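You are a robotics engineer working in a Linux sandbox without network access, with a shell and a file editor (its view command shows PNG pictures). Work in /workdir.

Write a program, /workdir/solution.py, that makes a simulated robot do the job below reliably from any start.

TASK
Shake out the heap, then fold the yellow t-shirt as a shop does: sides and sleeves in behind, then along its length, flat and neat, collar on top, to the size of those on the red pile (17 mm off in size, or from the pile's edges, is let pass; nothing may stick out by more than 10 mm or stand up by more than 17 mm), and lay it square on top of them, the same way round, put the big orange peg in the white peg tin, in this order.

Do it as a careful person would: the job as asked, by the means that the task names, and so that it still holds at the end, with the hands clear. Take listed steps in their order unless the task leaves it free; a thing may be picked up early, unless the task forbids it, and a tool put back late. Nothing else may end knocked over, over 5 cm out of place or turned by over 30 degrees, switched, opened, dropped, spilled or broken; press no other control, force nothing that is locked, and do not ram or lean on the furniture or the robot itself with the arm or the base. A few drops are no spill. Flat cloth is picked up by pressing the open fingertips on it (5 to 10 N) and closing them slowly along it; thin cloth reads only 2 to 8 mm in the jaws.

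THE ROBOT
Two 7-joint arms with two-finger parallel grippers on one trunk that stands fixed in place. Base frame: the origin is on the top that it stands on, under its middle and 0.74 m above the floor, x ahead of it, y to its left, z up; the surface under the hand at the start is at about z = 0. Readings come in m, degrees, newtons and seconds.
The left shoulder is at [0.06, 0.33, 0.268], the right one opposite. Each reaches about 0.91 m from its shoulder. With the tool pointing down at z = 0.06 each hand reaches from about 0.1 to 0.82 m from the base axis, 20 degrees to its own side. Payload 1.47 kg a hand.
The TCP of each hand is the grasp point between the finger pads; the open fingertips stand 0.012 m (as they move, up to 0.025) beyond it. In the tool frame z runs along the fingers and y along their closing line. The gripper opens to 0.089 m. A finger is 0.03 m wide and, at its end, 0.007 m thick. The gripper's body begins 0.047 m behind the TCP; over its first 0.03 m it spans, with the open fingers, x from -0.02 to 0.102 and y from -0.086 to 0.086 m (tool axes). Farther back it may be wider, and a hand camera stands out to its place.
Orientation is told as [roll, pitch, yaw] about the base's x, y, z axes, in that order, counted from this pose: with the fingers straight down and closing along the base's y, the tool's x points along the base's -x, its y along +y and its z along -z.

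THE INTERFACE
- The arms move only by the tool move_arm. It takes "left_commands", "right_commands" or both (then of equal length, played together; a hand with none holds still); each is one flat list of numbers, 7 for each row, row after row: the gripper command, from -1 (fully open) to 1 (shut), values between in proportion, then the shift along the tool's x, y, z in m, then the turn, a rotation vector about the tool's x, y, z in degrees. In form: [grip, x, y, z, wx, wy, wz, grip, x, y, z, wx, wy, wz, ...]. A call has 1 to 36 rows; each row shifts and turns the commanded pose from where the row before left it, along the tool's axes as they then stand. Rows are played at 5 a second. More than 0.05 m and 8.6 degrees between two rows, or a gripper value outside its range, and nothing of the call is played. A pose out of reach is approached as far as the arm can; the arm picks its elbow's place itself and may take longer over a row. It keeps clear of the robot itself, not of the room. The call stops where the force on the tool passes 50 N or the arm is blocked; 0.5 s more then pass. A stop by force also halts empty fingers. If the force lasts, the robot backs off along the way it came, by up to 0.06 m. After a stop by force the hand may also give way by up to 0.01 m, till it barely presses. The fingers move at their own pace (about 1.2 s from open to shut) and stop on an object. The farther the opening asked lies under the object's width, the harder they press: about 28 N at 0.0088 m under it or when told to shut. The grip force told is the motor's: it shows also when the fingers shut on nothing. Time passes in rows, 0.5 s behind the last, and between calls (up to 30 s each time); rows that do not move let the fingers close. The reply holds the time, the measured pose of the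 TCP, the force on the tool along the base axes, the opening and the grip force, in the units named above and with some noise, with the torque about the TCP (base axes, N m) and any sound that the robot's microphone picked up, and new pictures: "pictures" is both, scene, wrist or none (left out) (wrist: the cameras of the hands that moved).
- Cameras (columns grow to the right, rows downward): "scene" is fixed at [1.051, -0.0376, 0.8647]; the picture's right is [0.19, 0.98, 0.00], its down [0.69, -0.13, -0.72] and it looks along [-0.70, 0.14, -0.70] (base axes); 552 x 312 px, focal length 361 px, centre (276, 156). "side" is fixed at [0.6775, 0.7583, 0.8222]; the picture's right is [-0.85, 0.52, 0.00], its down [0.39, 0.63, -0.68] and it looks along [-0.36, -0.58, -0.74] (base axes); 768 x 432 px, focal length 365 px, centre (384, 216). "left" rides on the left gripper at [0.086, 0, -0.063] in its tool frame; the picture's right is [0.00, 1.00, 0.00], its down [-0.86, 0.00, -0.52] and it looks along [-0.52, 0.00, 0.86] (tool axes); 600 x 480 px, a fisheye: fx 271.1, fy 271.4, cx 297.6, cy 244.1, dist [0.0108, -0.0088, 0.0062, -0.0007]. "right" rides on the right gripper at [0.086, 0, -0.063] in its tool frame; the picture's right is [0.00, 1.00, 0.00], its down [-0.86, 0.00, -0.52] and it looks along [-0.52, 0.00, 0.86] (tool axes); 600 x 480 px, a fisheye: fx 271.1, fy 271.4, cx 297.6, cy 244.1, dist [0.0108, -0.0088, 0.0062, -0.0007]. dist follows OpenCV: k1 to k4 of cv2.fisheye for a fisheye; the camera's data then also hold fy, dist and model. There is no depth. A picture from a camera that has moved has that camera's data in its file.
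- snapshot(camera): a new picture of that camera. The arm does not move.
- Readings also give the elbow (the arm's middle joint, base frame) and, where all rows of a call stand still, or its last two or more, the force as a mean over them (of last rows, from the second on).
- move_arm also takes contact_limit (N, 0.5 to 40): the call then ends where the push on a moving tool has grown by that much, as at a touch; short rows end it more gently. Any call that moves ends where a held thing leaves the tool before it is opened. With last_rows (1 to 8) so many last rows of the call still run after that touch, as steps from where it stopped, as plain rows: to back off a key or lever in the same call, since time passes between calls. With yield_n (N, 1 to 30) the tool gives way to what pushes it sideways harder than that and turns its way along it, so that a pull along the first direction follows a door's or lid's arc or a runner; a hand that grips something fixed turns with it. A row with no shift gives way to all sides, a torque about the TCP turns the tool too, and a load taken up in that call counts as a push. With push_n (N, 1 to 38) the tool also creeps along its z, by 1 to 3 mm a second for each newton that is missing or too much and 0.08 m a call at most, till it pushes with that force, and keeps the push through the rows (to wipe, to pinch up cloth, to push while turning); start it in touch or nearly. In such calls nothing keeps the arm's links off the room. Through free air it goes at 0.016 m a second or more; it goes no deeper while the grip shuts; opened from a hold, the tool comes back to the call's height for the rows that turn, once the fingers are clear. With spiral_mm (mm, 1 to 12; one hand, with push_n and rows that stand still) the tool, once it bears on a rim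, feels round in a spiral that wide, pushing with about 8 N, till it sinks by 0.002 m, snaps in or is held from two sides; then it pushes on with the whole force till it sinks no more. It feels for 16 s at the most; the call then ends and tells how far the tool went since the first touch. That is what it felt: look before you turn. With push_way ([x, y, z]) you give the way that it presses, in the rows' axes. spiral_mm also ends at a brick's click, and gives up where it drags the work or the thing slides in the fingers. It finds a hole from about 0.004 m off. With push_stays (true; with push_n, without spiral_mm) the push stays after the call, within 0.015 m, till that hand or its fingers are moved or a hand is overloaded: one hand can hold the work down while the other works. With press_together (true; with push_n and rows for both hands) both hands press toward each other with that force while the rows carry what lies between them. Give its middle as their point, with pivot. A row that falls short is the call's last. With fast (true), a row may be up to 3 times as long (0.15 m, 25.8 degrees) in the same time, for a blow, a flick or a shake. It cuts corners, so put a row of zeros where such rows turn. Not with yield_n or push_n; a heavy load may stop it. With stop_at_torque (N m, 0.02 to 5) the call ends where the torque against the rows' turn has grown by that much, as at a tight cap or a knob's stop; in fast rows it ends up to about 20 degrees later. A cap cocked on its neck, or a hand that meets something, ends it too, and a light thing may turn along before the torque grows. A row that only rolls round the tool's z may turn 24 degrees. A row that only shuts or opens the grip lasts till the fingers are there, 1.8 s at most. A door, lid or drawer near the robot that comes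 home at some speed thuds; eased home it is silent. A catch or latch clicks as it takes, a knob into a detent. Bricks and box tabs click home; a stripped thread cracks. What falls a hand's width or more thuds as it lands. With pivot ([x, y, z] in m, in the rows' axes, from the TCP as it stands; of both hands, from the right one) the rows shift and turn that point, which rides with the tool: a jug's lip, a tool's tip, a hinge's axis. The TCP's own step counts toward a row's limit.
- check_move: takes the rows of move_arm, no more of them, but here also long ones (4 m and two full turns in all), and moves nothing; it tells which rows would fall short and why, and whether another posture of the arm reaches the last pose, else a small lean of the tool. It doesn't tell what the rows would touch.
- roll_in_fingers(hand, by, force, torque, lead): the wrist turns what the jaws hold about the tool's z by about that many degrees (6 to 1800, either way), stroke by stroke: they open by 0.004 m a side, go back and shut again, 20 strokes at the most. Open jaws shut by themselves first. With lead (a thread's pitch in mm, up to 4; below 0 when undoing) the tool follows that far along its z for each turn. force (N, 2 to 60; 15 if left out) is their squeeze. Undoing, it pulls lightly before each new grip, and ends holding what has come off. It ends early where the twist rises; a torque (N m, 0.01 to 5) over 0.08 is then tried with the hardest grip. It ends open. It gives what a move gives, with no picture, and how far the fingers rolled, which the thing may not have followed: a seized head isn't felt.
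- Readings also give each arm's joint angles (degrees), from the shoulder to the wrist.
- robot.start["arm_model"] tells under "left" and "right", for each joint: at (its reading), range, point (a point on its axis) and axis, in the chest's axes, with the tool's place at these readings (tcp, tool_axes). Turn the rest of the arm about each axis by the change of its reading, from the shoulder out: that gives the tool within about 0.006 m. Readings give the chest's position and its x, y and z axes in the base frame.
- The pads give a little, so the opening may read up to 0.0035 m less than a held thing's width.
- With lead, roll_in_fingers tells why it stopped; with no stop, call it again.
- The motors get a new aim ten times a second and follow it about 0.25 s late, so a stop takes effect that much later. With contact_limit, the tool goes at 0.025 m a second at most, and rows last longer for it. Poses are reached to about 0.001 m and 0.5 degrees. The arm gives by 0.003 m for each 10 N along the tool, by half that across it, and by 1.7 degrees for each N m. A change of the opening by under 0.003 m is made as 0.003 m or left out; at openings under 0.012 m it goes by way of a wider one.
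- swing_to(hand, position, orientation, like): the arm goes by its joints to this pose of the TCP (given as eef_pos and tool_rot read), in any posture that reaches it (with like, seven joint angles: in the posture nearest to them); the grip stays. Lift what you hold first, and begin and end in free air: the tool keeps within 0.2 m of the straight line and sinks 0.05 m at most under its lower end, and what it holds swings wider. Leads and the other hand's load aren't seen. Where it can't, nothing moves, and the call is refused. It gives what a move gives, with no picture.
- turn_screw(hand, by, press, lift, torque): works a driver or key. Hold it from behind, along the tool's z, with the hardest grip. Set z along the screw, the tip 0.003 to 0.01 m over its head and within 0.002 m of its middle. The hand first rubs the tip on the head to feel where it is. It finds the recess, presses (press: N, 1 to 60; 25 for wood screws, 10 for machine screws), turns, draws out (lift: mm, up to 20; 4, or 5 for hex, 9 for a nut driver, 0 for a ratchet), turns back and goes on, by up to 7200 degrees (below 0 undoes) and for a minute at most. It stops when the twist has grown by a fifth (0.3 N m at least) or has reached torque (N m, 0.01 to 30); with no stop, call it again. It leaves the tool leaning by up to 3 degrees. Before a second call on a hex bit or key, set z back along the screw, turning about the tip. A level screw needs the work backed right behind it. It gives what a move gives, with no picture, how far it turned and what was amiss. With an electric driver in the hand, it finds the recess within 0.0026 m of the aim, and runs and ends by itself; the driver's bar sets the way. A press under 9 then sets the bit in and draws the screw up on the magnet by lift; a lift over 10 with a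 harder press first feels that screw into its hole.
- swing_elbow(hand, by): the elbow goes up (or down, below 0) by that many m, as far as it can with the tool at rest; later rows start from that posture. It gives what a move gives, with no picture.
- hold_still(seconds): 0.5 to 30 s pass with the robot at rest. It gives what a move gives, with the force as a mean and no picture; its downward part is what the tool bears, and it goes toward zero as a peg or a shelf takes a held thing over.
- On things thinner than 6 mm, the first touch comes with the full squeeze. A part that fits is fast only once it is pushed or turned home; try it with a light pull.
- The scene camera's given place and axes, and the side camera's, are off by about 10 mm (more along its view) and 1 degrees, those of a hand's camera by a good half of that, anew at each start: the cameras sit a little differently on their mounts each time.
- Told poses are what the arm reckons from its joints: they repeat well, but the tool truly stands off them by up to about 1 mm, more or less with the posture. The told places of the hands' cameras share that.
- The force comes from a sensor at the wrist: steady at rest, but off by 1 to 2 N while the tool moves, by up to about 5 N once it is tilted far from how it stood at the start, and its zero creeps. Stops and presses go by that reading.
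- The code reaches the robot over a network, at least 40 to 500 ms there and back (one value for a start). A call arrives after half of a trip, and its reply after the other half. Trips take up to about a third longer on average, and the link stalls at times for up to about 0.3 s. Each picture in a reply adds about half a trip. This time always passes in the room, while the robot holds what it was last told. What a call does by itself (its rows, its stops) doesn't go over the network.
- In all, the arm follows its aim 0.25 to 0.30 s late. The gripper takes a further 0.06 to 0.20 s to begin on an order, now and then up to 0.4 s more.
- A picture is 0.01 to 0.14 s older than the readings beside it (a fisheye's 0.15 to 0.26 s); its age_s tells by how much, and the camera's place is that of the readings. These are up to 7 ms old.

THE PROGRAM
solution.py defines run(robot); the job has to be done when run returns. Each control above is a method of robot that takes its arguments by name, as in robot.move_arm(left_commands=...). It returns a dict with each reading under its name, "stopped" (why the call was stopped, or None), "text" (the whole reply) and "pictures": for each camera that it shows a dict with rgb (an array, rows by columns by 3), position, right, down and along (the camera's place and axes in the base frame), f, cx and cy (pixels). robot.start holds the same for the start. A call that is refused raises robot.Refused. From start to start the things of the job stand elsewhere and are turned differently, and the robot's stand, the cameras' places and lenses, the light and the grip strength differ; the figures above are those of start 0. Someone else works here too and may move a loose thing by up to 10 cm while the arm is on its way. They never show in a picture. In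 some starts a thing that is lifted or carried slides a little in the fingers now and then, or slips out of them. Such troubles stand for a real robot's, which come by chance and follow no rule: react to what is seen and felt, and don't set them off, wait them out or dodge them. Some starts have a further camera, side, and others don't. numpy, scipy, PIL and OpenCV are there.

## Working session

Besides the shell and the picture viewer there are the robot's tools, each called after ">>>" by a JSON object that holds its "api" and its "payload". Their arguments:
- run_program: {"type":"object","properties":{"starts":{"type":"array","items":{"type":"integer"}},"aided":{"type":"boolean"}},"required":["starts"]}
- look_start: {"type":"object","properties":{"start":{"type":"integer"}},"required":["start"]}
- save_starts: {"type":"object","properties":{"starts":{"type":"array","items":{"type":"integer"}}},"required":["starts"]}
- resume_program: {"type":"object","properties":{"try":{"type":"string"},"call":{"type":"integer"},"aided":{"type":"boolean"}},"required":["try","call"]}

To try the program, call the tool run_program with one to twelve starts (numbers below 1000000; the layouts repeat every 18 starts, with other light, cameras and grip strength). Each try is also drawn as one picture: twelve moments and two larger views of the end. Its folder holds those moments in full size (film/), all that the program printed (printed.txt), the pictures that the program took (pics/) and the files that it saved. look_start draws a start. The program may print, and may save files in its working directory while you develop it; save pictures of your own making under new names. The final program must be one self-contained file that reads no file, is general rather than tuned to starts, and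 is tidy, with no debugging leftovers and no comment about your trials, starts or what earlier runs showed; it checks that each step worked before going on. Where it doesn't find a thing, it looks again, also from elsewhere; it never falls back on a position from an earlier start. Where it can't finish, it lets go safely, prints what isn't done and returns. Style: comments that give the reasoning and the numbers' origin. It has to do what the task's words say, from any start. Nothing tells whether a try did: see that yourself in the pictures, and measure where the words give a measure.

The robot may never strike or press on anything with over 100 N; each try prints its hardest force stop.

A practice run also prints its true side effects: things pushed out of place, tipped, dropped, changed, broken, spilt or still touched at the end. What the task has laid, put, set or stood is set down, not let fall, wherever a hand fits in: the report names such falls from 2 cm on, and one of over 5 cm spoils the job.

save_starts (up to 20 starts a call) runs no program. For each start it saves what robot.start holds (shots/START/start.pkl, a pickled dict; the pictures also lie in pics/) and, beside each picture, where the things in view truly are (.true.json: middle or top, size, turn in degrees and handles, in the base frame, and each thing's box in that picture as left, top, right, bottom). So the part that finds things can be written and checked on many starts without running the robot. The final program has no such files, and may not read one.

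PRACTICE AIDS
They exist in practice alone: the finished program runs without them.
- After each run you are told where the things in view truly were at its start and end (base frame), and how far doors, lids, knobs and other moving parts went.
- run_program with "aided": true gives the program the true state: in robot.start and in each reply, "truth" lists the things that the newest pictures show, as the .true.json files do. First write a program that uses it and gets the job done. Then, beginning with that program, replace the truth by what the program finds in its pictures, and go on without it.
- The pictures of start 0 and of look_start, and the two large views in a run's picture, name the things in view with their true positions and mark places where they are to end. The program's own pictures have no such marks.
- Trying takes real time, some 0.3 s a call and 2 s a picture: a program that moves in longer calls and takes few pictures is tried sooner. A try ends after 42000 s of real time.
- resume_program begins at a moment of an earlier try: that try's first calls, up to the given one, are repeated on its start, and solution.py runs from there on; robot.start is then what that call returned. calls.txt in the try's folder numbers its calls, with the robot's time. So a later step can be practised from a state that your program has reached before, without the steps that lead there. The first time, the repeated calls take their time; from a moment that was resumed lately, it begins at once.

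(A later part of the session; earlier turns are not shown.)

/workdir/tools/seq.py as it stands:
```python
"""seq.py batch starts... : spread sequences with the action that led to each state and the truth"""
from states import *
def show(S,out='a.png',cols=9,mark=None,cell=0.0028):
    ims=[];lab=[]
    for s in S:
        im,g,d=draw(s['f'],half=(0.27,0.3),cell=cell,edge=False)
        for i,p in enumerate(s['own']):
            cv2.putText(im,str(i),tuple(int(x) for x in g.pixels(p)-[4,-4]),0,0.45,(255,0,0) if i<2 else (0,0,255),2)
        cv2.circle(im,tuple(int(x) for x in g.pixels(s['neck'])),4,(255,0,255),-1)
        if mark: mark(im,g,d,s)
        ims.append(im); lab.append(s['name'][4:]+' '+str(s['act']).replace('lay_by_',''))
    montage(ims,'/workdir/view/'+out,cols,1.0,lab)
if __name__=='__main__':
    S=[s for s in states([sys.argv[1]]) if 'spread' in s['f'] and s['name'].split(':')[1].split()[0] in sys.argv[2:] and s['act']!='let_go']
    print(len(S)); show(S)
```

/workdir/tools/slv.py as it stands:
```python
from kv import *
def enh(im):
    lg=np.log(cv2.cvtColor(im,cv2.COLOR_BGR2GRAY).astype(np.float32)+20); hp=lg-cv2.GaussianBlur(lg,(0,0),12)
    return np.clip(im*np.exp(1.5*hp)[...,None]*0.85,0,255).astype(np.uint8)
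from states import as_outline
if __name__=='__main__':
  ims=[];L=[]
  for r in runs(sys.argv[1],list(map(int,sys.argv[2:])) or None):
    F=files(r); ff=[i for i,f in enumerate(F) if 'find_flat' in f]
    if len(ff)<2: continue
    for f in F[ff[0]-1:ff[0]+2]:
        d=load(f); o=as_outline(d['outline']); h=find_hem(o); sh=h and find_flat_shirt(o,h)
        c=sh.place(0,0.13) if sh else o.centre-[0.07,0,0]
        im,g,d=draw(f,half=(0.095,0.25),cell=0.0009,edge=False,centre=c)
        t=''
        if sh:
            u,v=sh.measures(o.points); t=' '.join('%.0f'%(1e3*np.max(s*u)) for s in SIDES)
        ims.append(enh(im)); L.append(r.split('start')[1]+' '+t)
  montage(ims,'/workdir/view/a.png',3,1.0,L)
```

View /workdir/view/a.png

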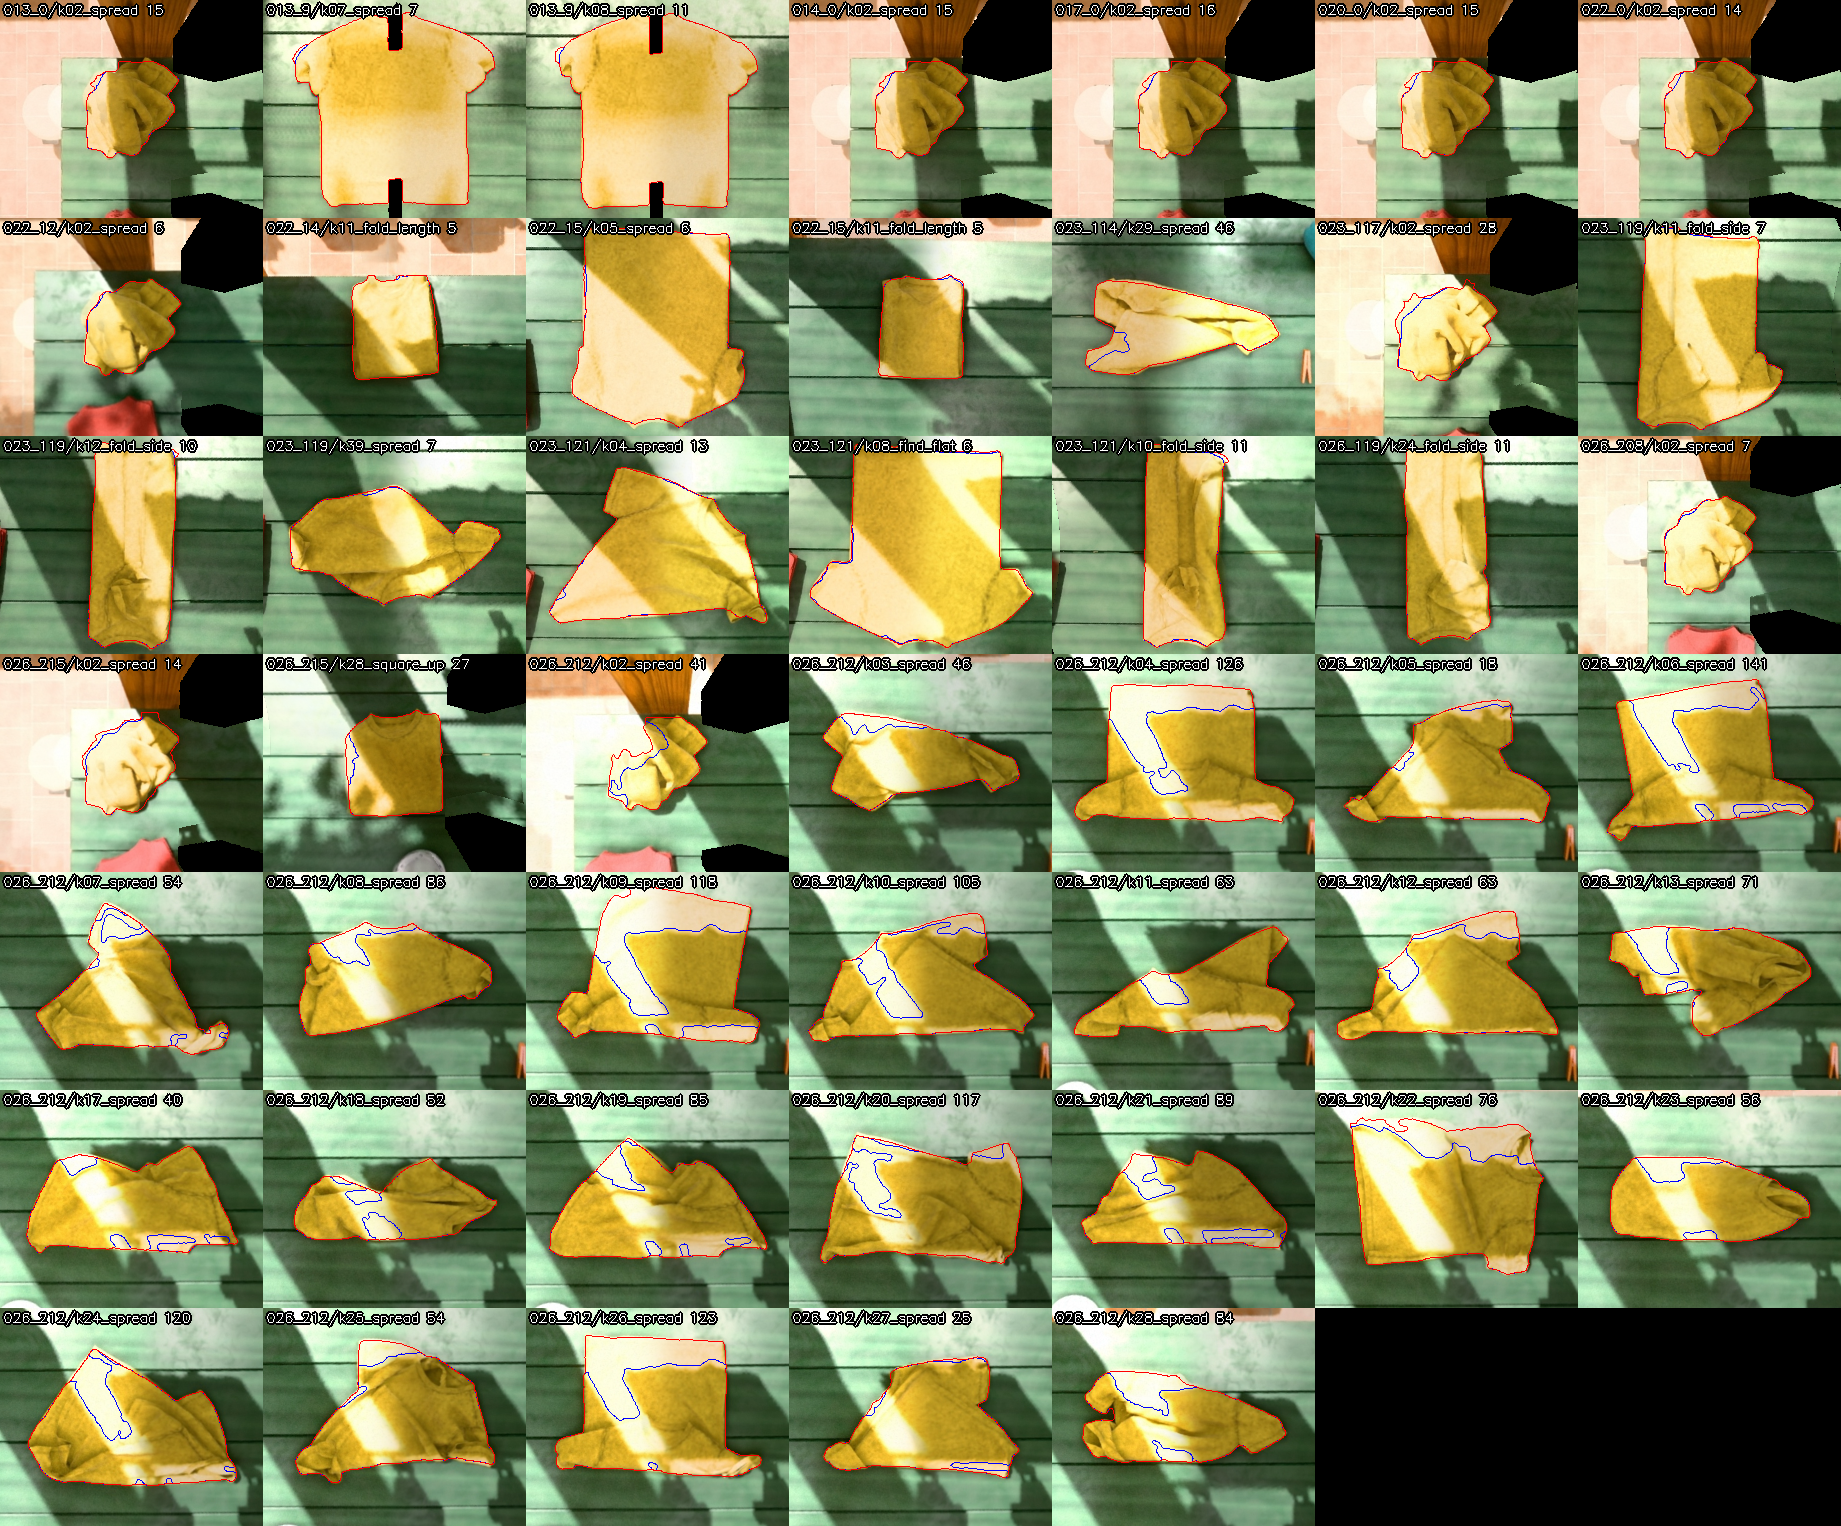

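```bash
cd /workdir/tools; python3 seq.py 026 211; cp ../view/a.png ../view/b.png; for r in ../runs/026_*; do echo $r; grep -h "SAY" $r/log.txt | cut -c1-150; done; cat pk.py hs.py
```

```text
17
../runs/026_start112
SAY tips 0.195 0.239 t 159
SAY SETBACK fold_and_stack the shirt no longer lies flat
SAY peg True
SAY tips 0.203 0.209 t 338
SAY tips 0.240 0.207 t 353
SAY folded 0.175 x 0.223 out 0.002 t 408
SAY laid first 1 0.188 x 0.229 out 0.008 ext 0.200 over [ 8.  5.  3. -2.] top 0.083 
SAY squared first 1 0.188 x 0.229 out 0.006 ext 0.195 over [ 4.  4.  3. -2.] top 0.083 
../runs/026_start119
SAY tips 0.248 0.199 t 154
SAY SETBACK fold_and_stack the shirt no longer lies flat
SAY peg True
SAY tips 0.233 0.206 t 426
SAY tips 0.246 0.234 t 440
SAY folded 0.189 x 0.236 out 0.004 t 487
SAY laid first 1 0.205 x 0.239 out 0.006 ext 0.214 over [12. 17.  5.  9.] top 0.071 the shirt is not the size of those on the pile
SAY squared first 1 0.202 x 0.240 out 0.004 ext 0.208 over [ 9. 14.  6.  8.] top 0.071 the shirt is not the size of those on the pile
SAY FLAW the shirt is not the size of those on the pile
../runs/026_start200
SAY tips 0.205 0.237 t 146
SAY SETBACK fold_and_stack the shirt no longer lies flat
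SAY peg True
SAY tips 0.197 0.239 t 335
SAY SETBACK fold_and_stack the shirt no longer lies flat
../runs/026_start201
SAY tips 0.200 0.243 t 135
SAY SETBACK fold_and_stack the shirt no longer lies flat
SAY peg True
SAY tips 0.213 0.238 t 307
SAY tips 0.220 0.251 t 320
SAY folded 0.177 x 0.226 out 0.002 t 372
SAY laid first -1 0.183 x 0.229 out 0.005 ext 0.190 over [ 4.  1. -1.  4.] top 0.079 
../runs/026_start203
SAY tips 0.233 0.202 t 156
SAY tips 0.249 0.235 t 172
SAY folded 0.177 x 0.225 out 0.003 t 224
SAY laid first 1 0.184 x 0.226 out 0.011 ext 0.200 over [ 6.  6. -3.  3.] top 0.076 a part of the shirt sticks out
SAY squared first 1 0.183 x 0.228 out 0.007 ext 0.193 over [ 2.  4. -1.  2.] top 0.076 
SAY peg True
SAY tips 0.227 0.200 t 645
SAY tips 0.242 0.232 t 657
SAY folded 0.184 x 0.223 out 0.001 t 707
SAY laid first 1 0.192 x 0.230 out 0.007 ext 0.204 over [ 7.  9.  4. -1.] top 0.08 
SAY squared first 1 0.192 x 0.229 out 0.005 ext 0.200 over [ 5.  7.  4. -1.] top 0.08 
../runs/026_start206
SAY tips 0.228 0.213 t 136
SAY tips 0.252 0.210 t 150
SAY folded 0.186 x 0.246 out 0.010 t 207
SAY laid first 1 0.231 x 0.256 out 0.017 ext 0.243 over [40. 19. 13. 21.] top 0.073 the shirt is not the size of those on the pile
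SAY FLAW the shirt is not the size of those on the pile
SAY peg True
../runs/026_start207
SAY tips 0.231 0.195 t 144
SAY tips 0.250 0.218 t 160
SAY folded 0.178 x 0.231 out 0.002 t 214
SAY laid first 1 0.195 x 0.235 out 0.008 ext 0.208 over [ 5. 16.  3.  7.] top 0.072 the shirt is not the size of those on the pile
SAY squared first 1 0.195 x 0.236 out 0.007 ext 0.205 over [ 4. 14.  2.  6.] top 0.073 the shirt is not the size of those on the pile
SAY FLAW the shirt is not the size of those on the pile
SAY peg True
SAY tips 0.242 0.241 t 680
SAY tips 0.251 0.232 t 694
SAY folded 0.178 x 0.229 out 0.002 t 751
SAY laid first 1 0.184 x 0.231 out 0.009 ext 0.199 over [ 6.  6. -1.  6.] top 0.079 
SAY squared first 1 0.183 x 0.231 out 0.007 ext 0.194 over [ 4.  3. -1.  6.] top 0.08 
../runs/026_start208
SAY tips 0.223 0.241 t 149
SAY SETBACK fold_and_stack the shirt no longer lies flat
SAY peg True
SAY tips 0.244 0.222 t 391
SAY SETBACK fold_and_stack the shirt no longer lies flat
../runs/026_start210
SAY tips 0.239 0.214 t 155
SAY tips 0.246 0.233 t 170
SAY folded 0.179 x 0.232 out 0.002 t 223
SAY laid first 1 0.196 x 0.239 out 0.014 ext 0.218 over [14. 17.  7.  7.] top 0.073 the shirt is not the size of those on the pile
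SAY squared first 1 0.195 x 0.240 out 0.006 ext 0.205 over [12.  6.  7.  8.] top 0.074 the shirt is not the size of those on the pile
SAY FLAW the shirt is not the size of those on the pile
SAY peg True
SAY tips 0.229 0.211 t 541
SAY tips 0.248 0.237 t 554
SAY folded 0.189 x 0.225 out 0.011 t 610
SAY laid first 1 0.195 x 0.231 out 0.011 ext 0.214 over [10. 18. -7. 14.] top 0.078 the shirt is not the size of those on the pile
SAY squared first 1 0.196 x 0.231 out 0.006 ext 0.205 over [ 6. 12. -6. 14.] top 0.078 the shirt is not the size of those on the pile
SAY FLAW the shirt is not the size of those on the pile
../runs/026_start211
SAY tips 0.243 0.228 t 159
SAY tips 0.252 0.233 t 175
SAY folded 0.187 x 0.229 out 0.018 t 231
SAY laid first 1 0.191 x 0.232 out 0.011 ext 0.206 over [11.  7. -1.  4.] top 0.077 the shirt is not the size of those on the pile
SAY squared first 1 0.189 x 0.233 out 0.011 ext 0.203 over [ 8.  7. -1.  4.] top 0.077 a part of the shirt sticks out
SAY FLAW a part of the shirt sticks out
SAY peg True
SAY SETBACK fold_and_stack the shirt would not lie flat
../runs/026_start212
SAY SETBACK fold_and_stack the shirt would not lie flat
SAY peg True
SAY SETBACK fold_and_stack the shirt would not lie flat
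../runs/026_start215
SAY tips 0.227 0.245 t 137
SAY SETBACK fold_and_stack the shirt no longer lies flat
SAY peg True
SAY tips 0.199 0.239 t 313
SAY tips 0.218 0.255 t 327
SAY FLAW a side is not folded in cleanly
SAY folded 0.207 x 0.228 out 0.006 t 378
SAY FLAW the shirt is not folded neatly
SAY laid first -1 0.196 x 0.233 out 0.017 ext 0.215 over [15. 17. -0.  7.] top 0.076 the shirt is not the size of those on the pile
SAY squared first -1 0.200 x 0.231 out 0.007 ext 0.208 over [10. 13. -2.  8.] top 0.077 the shirt is not the size of those on the pile
SAY FLAW the shirt is not the size of those on the pile
from slv import *
ims=[];L=[]
for r in runs(sys.argv[1],list(map(int,sys.argv[2:])) or None):
    F=files(r)
    for i,f in enumerate(F):
        if 'st_packet' not in f: continue
        G=[g for g in F[:i] if 'fold_side' in g][-1:]+[F[i-1]]
        for t in ('_carry','square_up'):
            nx=[g for g in F[i:i+12] if t in g]; G+=nx[:1] or [None]
        for k,g in enumerate(G):
            if g is None: ims.append(ims[-1]*0); L.append(''); continue
            if k==0: im=cv2.resize(draw(g,half=(0.225,0.19),cell=0.0018,edge=False)[0],ims[0].shape[1::-1]) if ims else draw(g,half=(0.225,0.1875),cell=0.0018,edge=False)[0]
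            else: im=draw(g,half=(0.15,0.125),cell=0.0012,edge=False)[0]
            ims.append(enh(im)); L.append(r.split('start')[1]+' '+os.path.basename(g)[4:-4])
montage(ims,'/workdir/view/a.png',8,1.0,L)
"""hs.py batch tags starts : pictures and height maps of the stereo looks"""
from hm import *
b=sys.argv[1]; tags=sys.argv[2].split(','); S=list(map(int,sys.argv[3:])) or None; ims=[];L=[]
for r in runs(b,S):
    for t in tags:
        F=files(r,'st_'+t)
        if not F: continue
        fl=0 if t in('strip','packet') else .042
        im,c,h,q=show(F[-1],fl,half=(0.225,0.19) if t=='strip' else (0.15,0.127),cell=0.0015 if t=='strip' else .001)
        m=morph(yellow(*hsv(im[...,::-1].copy())),cv2.MORPH_ERODE,12)&(q>.3); hh=ndimage.median_filter(h,7)[m]-fl
        n=int(load(F[-1])['n']); top=[l for l in open(r+'/log.txt').read().split('#%d '%(n+1))[0].split('\n') if 'Y corners' in l]
        top=float(top[-1].split('top')[1].split()[0])-fl if top else 0
        ims+=[im,c]; L+=[r.split('start')[1]+' '+t,'med %.0f p99 %.0f true %.0f'%(np.median(hh)*1e3,np.percentile(hh,99)*1e3,top*1e3)]
montage(ims,'/workdir/view/a.png',6,1.0,L)
```

View /workdir/view/b.png

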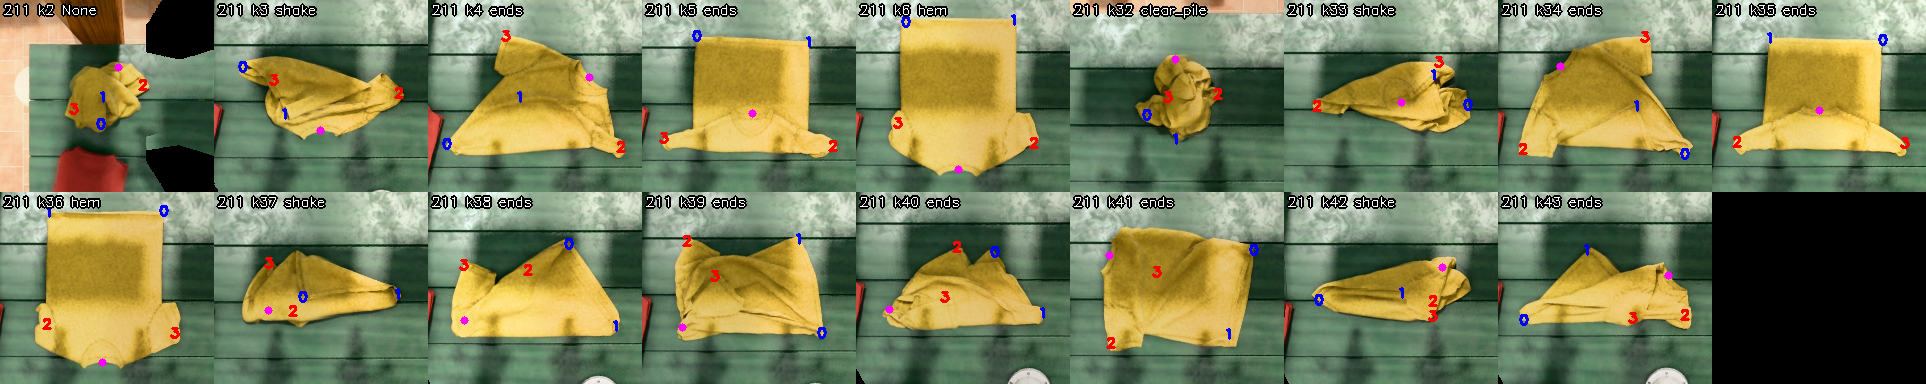

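```bash
cd /workdir; cd tools; python3 seq.py 026 119 215 208 207 203 210
```

```text
72
```

View /workdir/view/a.png

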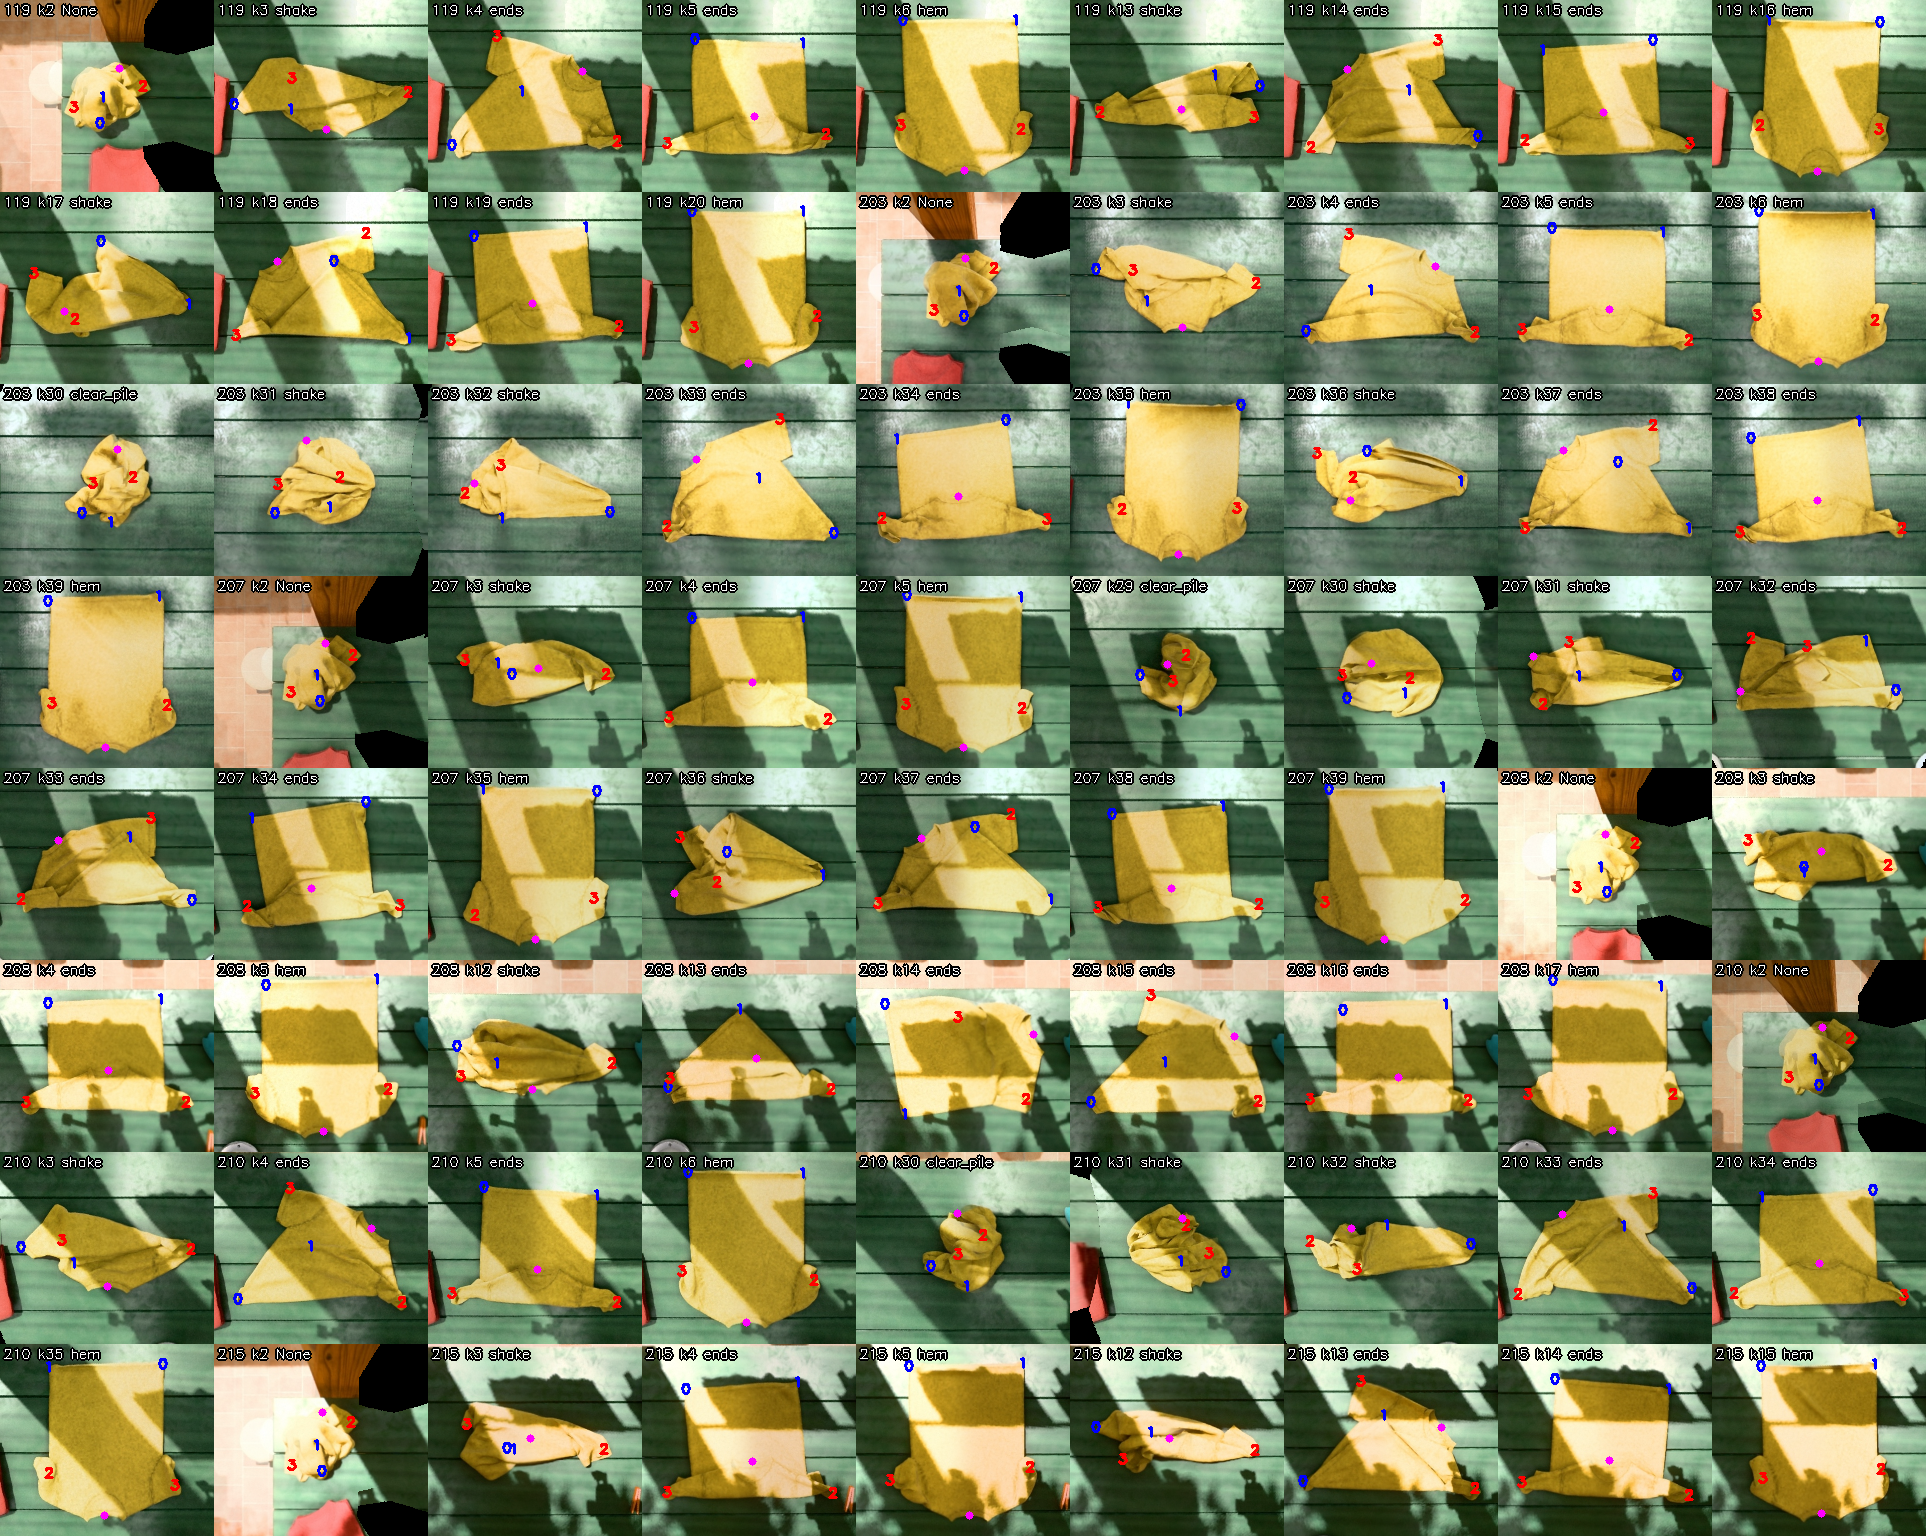

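```bash
cd /workdir/tools; for r in ../runs/023_*; do echo $r; grep -h "SAY" $r/log.txt | cut -c1-150; done; python3 pk.py 023
```

```text
../runs/023_start108
SAY folded 0.189 x 0.230 out 0.001 t 232
SAY laid 0.197 x 0.238 out 0.007 ext 0.206 over [12.  9.  9.  4.] top 0.073 the shirt is not the size of those on the pile
SAY squared 0.197 x 0.237 out 0.006 ext 0.202 over [ 8.  9. 10.  6.] top 0.073 
SAY SETBACK fold_and_stack the shirt would not lie flat
../runs/023_start110
SAY folded 0.184 x 0.223 out 0.002 t 235
SAY laid 0.189 x 0.227 out 0.004 ext 0.195 over [ 6.  1. -1.  1.] top 0.081 
SAY squared 0.188 x 0.227 out 0.003 ext 0.193 over [ 6.  0. -2.  2.] top 0.081 
SAY SETBACK fold_and_stack the shirt would not lie flat
../runs/023_start112
SAY SETBACK find_shirt the shirt is not in sight
SAY SETBACK find_shirt the shirt is not in sight
SAY SETBACK find_shirt the shirt is not in sight
SAY SETBACK find_shirt the shirt is not in sight
SAY SETBACK find_shirt the shirt is not in sight
SAY SETBACK find_shirt the shirt is not in sight
SAY SETBACK find_shirt the shirt is not in sight
SAY SETBACK find_shirt the shirt is not in sight
SAY SETBACK find_shirt the shirt is not in sight
SAY SETBACK find_shirt the shirt is not in sight
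SAY SETBACK fold_and_stack the shirt would not lie flat
../runs/023_start113
SAY folded 0.187 x 0.222 out 0.001 t 243
SAY laid 0.191 x 0.228 out 0.005 ext 0.198 over [15. -1. -2.  0.] top 0.078 the shirt does not lie square on the pile
SAY relaid 0.195 x 0.226 out 0.006 ext 0.204 over [ 7. 12. -1.  4.] top 0.077 the shirt is not the size of those on the pile
SAY squared 0.195 x 0.226 out 0.007 ext 0.201 over [ 7.  9. -1.  5.] top 0.077 
SAY SETBACK fold_and_stack the shirt would not lie flat
../runs/023_start114
SAY folded 0.176 x 0.226 out 0.002 t 216
SAY laid 0.188 x 0.229 out 0.008 ext 0.199 over [9. 3. 1. 2.] top 0.079 
SAY squared 0.189 x 0.230 out 0.007 ext 0.198 over [9. 3. 2. 2.] top 0.079 
SAY folded 0.186 x 0.229 out 0.002 t 689
SAY laid 0.193 x 0.236 out 0.003 ext 0.196 over [8. 2. 5. 7.] top 0.072 
SAY squared 0.191 x 0.236 out 0.004 ext 0.196 over [8. 1. 4. 6.] top 0.072 
../runs/023_start115
SAY folded 0.190 x 0.229 out 0.003 t 203
SAY laid 0.195 x 0.229 out 0.004 ext 0.202 over [13. -0.  1. -1.] top 0.077 
SAY relaid 0.201 x 0.234 out 0.012 ext 0.217 over [26. -2.  4.  2.] top 0.074 the shirt is not the size of those on the pile
SAY squared 0.200 x 0.233 out 0.010 ext 0.216 over [23.  2.  3.  3.] top 0.074 the shirt is not the size of those on the pile
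SAY FLAW the shirt is not the size of those on the pile
SAY SETBACK fold_and_stack the shirt would not lie flat
../runs/023_start117
SAY folded 0.188 x 0.227 out 0.002 t 213
SAY laid 0.194 x 0.232 out 0.011 ext 0.210 over [ 8. 16.  4.  9.] top 0.071 the shirt is not the size of those on the pile
SAY relaid 0.205 x 0.230 out 0.015 ext 0.227 over [ 9. 33.  2.  9.] top 0.072 the shirt is not the size of those on the pile
SAY FLAW the shirt is not the size of those on the pile
SAY folded 0.192 x 0.223 out 0.002 t 562
SAY laid 0.194 x 0.233 out 0.007 ext 0.203 over [10.  6.  6.  3.] top 0.074 
SAY squared 0.194 x 0.231 out 0.006 ext 0.202 over [9. 6. 4. 4.] top 0.074 
../runs/023_start118
SAY folded 0.181 x 0.223 out 0.003 t 209
SAY laid 0.193 x 0.232 out 0.006 ext 0.201 over [ 4. 11.  1.  1.] top 0.071 
SAY squared 0.192 x 0.233 out 0.006 ext 0.201 over [ 4. 12.  2.  1.] top 0.072 
SAY SETBACK lay_by_ends the shirt's ends lie too close together
SAY SETBACK lay_by_ends the shirt's ends lie too close together
SAY SETBACK fold_and_stack the shirt would not lie flat
../runs/023_start119
SAY SETBACK lay_by_ends stopped in row 3 (left hand): the force on the tool passed its limit at 50 N (the readings
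SAY folded 0.188 x 0.230 out 0.002 t 268
SAY laid 0.185 x 0.236 out 0.006 ext 0.193 over [2. 4. 3. 8.] top 0.076 
SAY relaid 0.188 x 0.234 out 0.009 ext 0.201 over [ 8.  7. -2.  9.] top 0.075 
SAY squared 0.189 x 0.232 out 0.007 ext 0.198 over [ 6.  6. -3.  9.] top 0.075 
SAY SETBACK fold_and_stack the shirt would not lie flat
../runs/023_start121
SAY SETBACK fold_and_stack the left hand holds nothing
SAY SETBACK shake a hand fell short of its place
SAY SETBACK shake a hand fell short of its place
SAY SETBACK shake a hand fell short of its place
SAY SETBACK shake a hand fell short of its place
SAY SETBACK fold_and_stack the shirt would not lie flat
../runs/023_start124
SAY folded 0.185 x 0.238 out 0.001 t 209
SAY laid 0.187 x 0.238 out 0.006 ext 0.195 over [ 2.  3. -0.  7.] top 0.075 
SAY squared 0.186 x 0.238 out 0.006 ext 0.195 over [ 2.  3. -0.  7.] top 0.075 
SAY SETBACK fold_and_stack the shirt would not lie flat
../runs/023_start125
SAY folded 0.184 x 0.227 out 0.006 t 215
SAY laid 0.180 x 0.226 out 0.002 ext 0.182 over [ 1. -5. -3.  3.] top 0.081 
SAY relaid 0.181 x 0.228 out 0.007 ext 0.192 over [5. 1. 1. 1.] top 0.08 
SAY squared 0.181 x 0.228 out 0.005 ext 0.189 over [ 3. -0.  0.  1.] top 0.08 
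SAY SETBACK fold_and_stack the shirt would not lie flat
```

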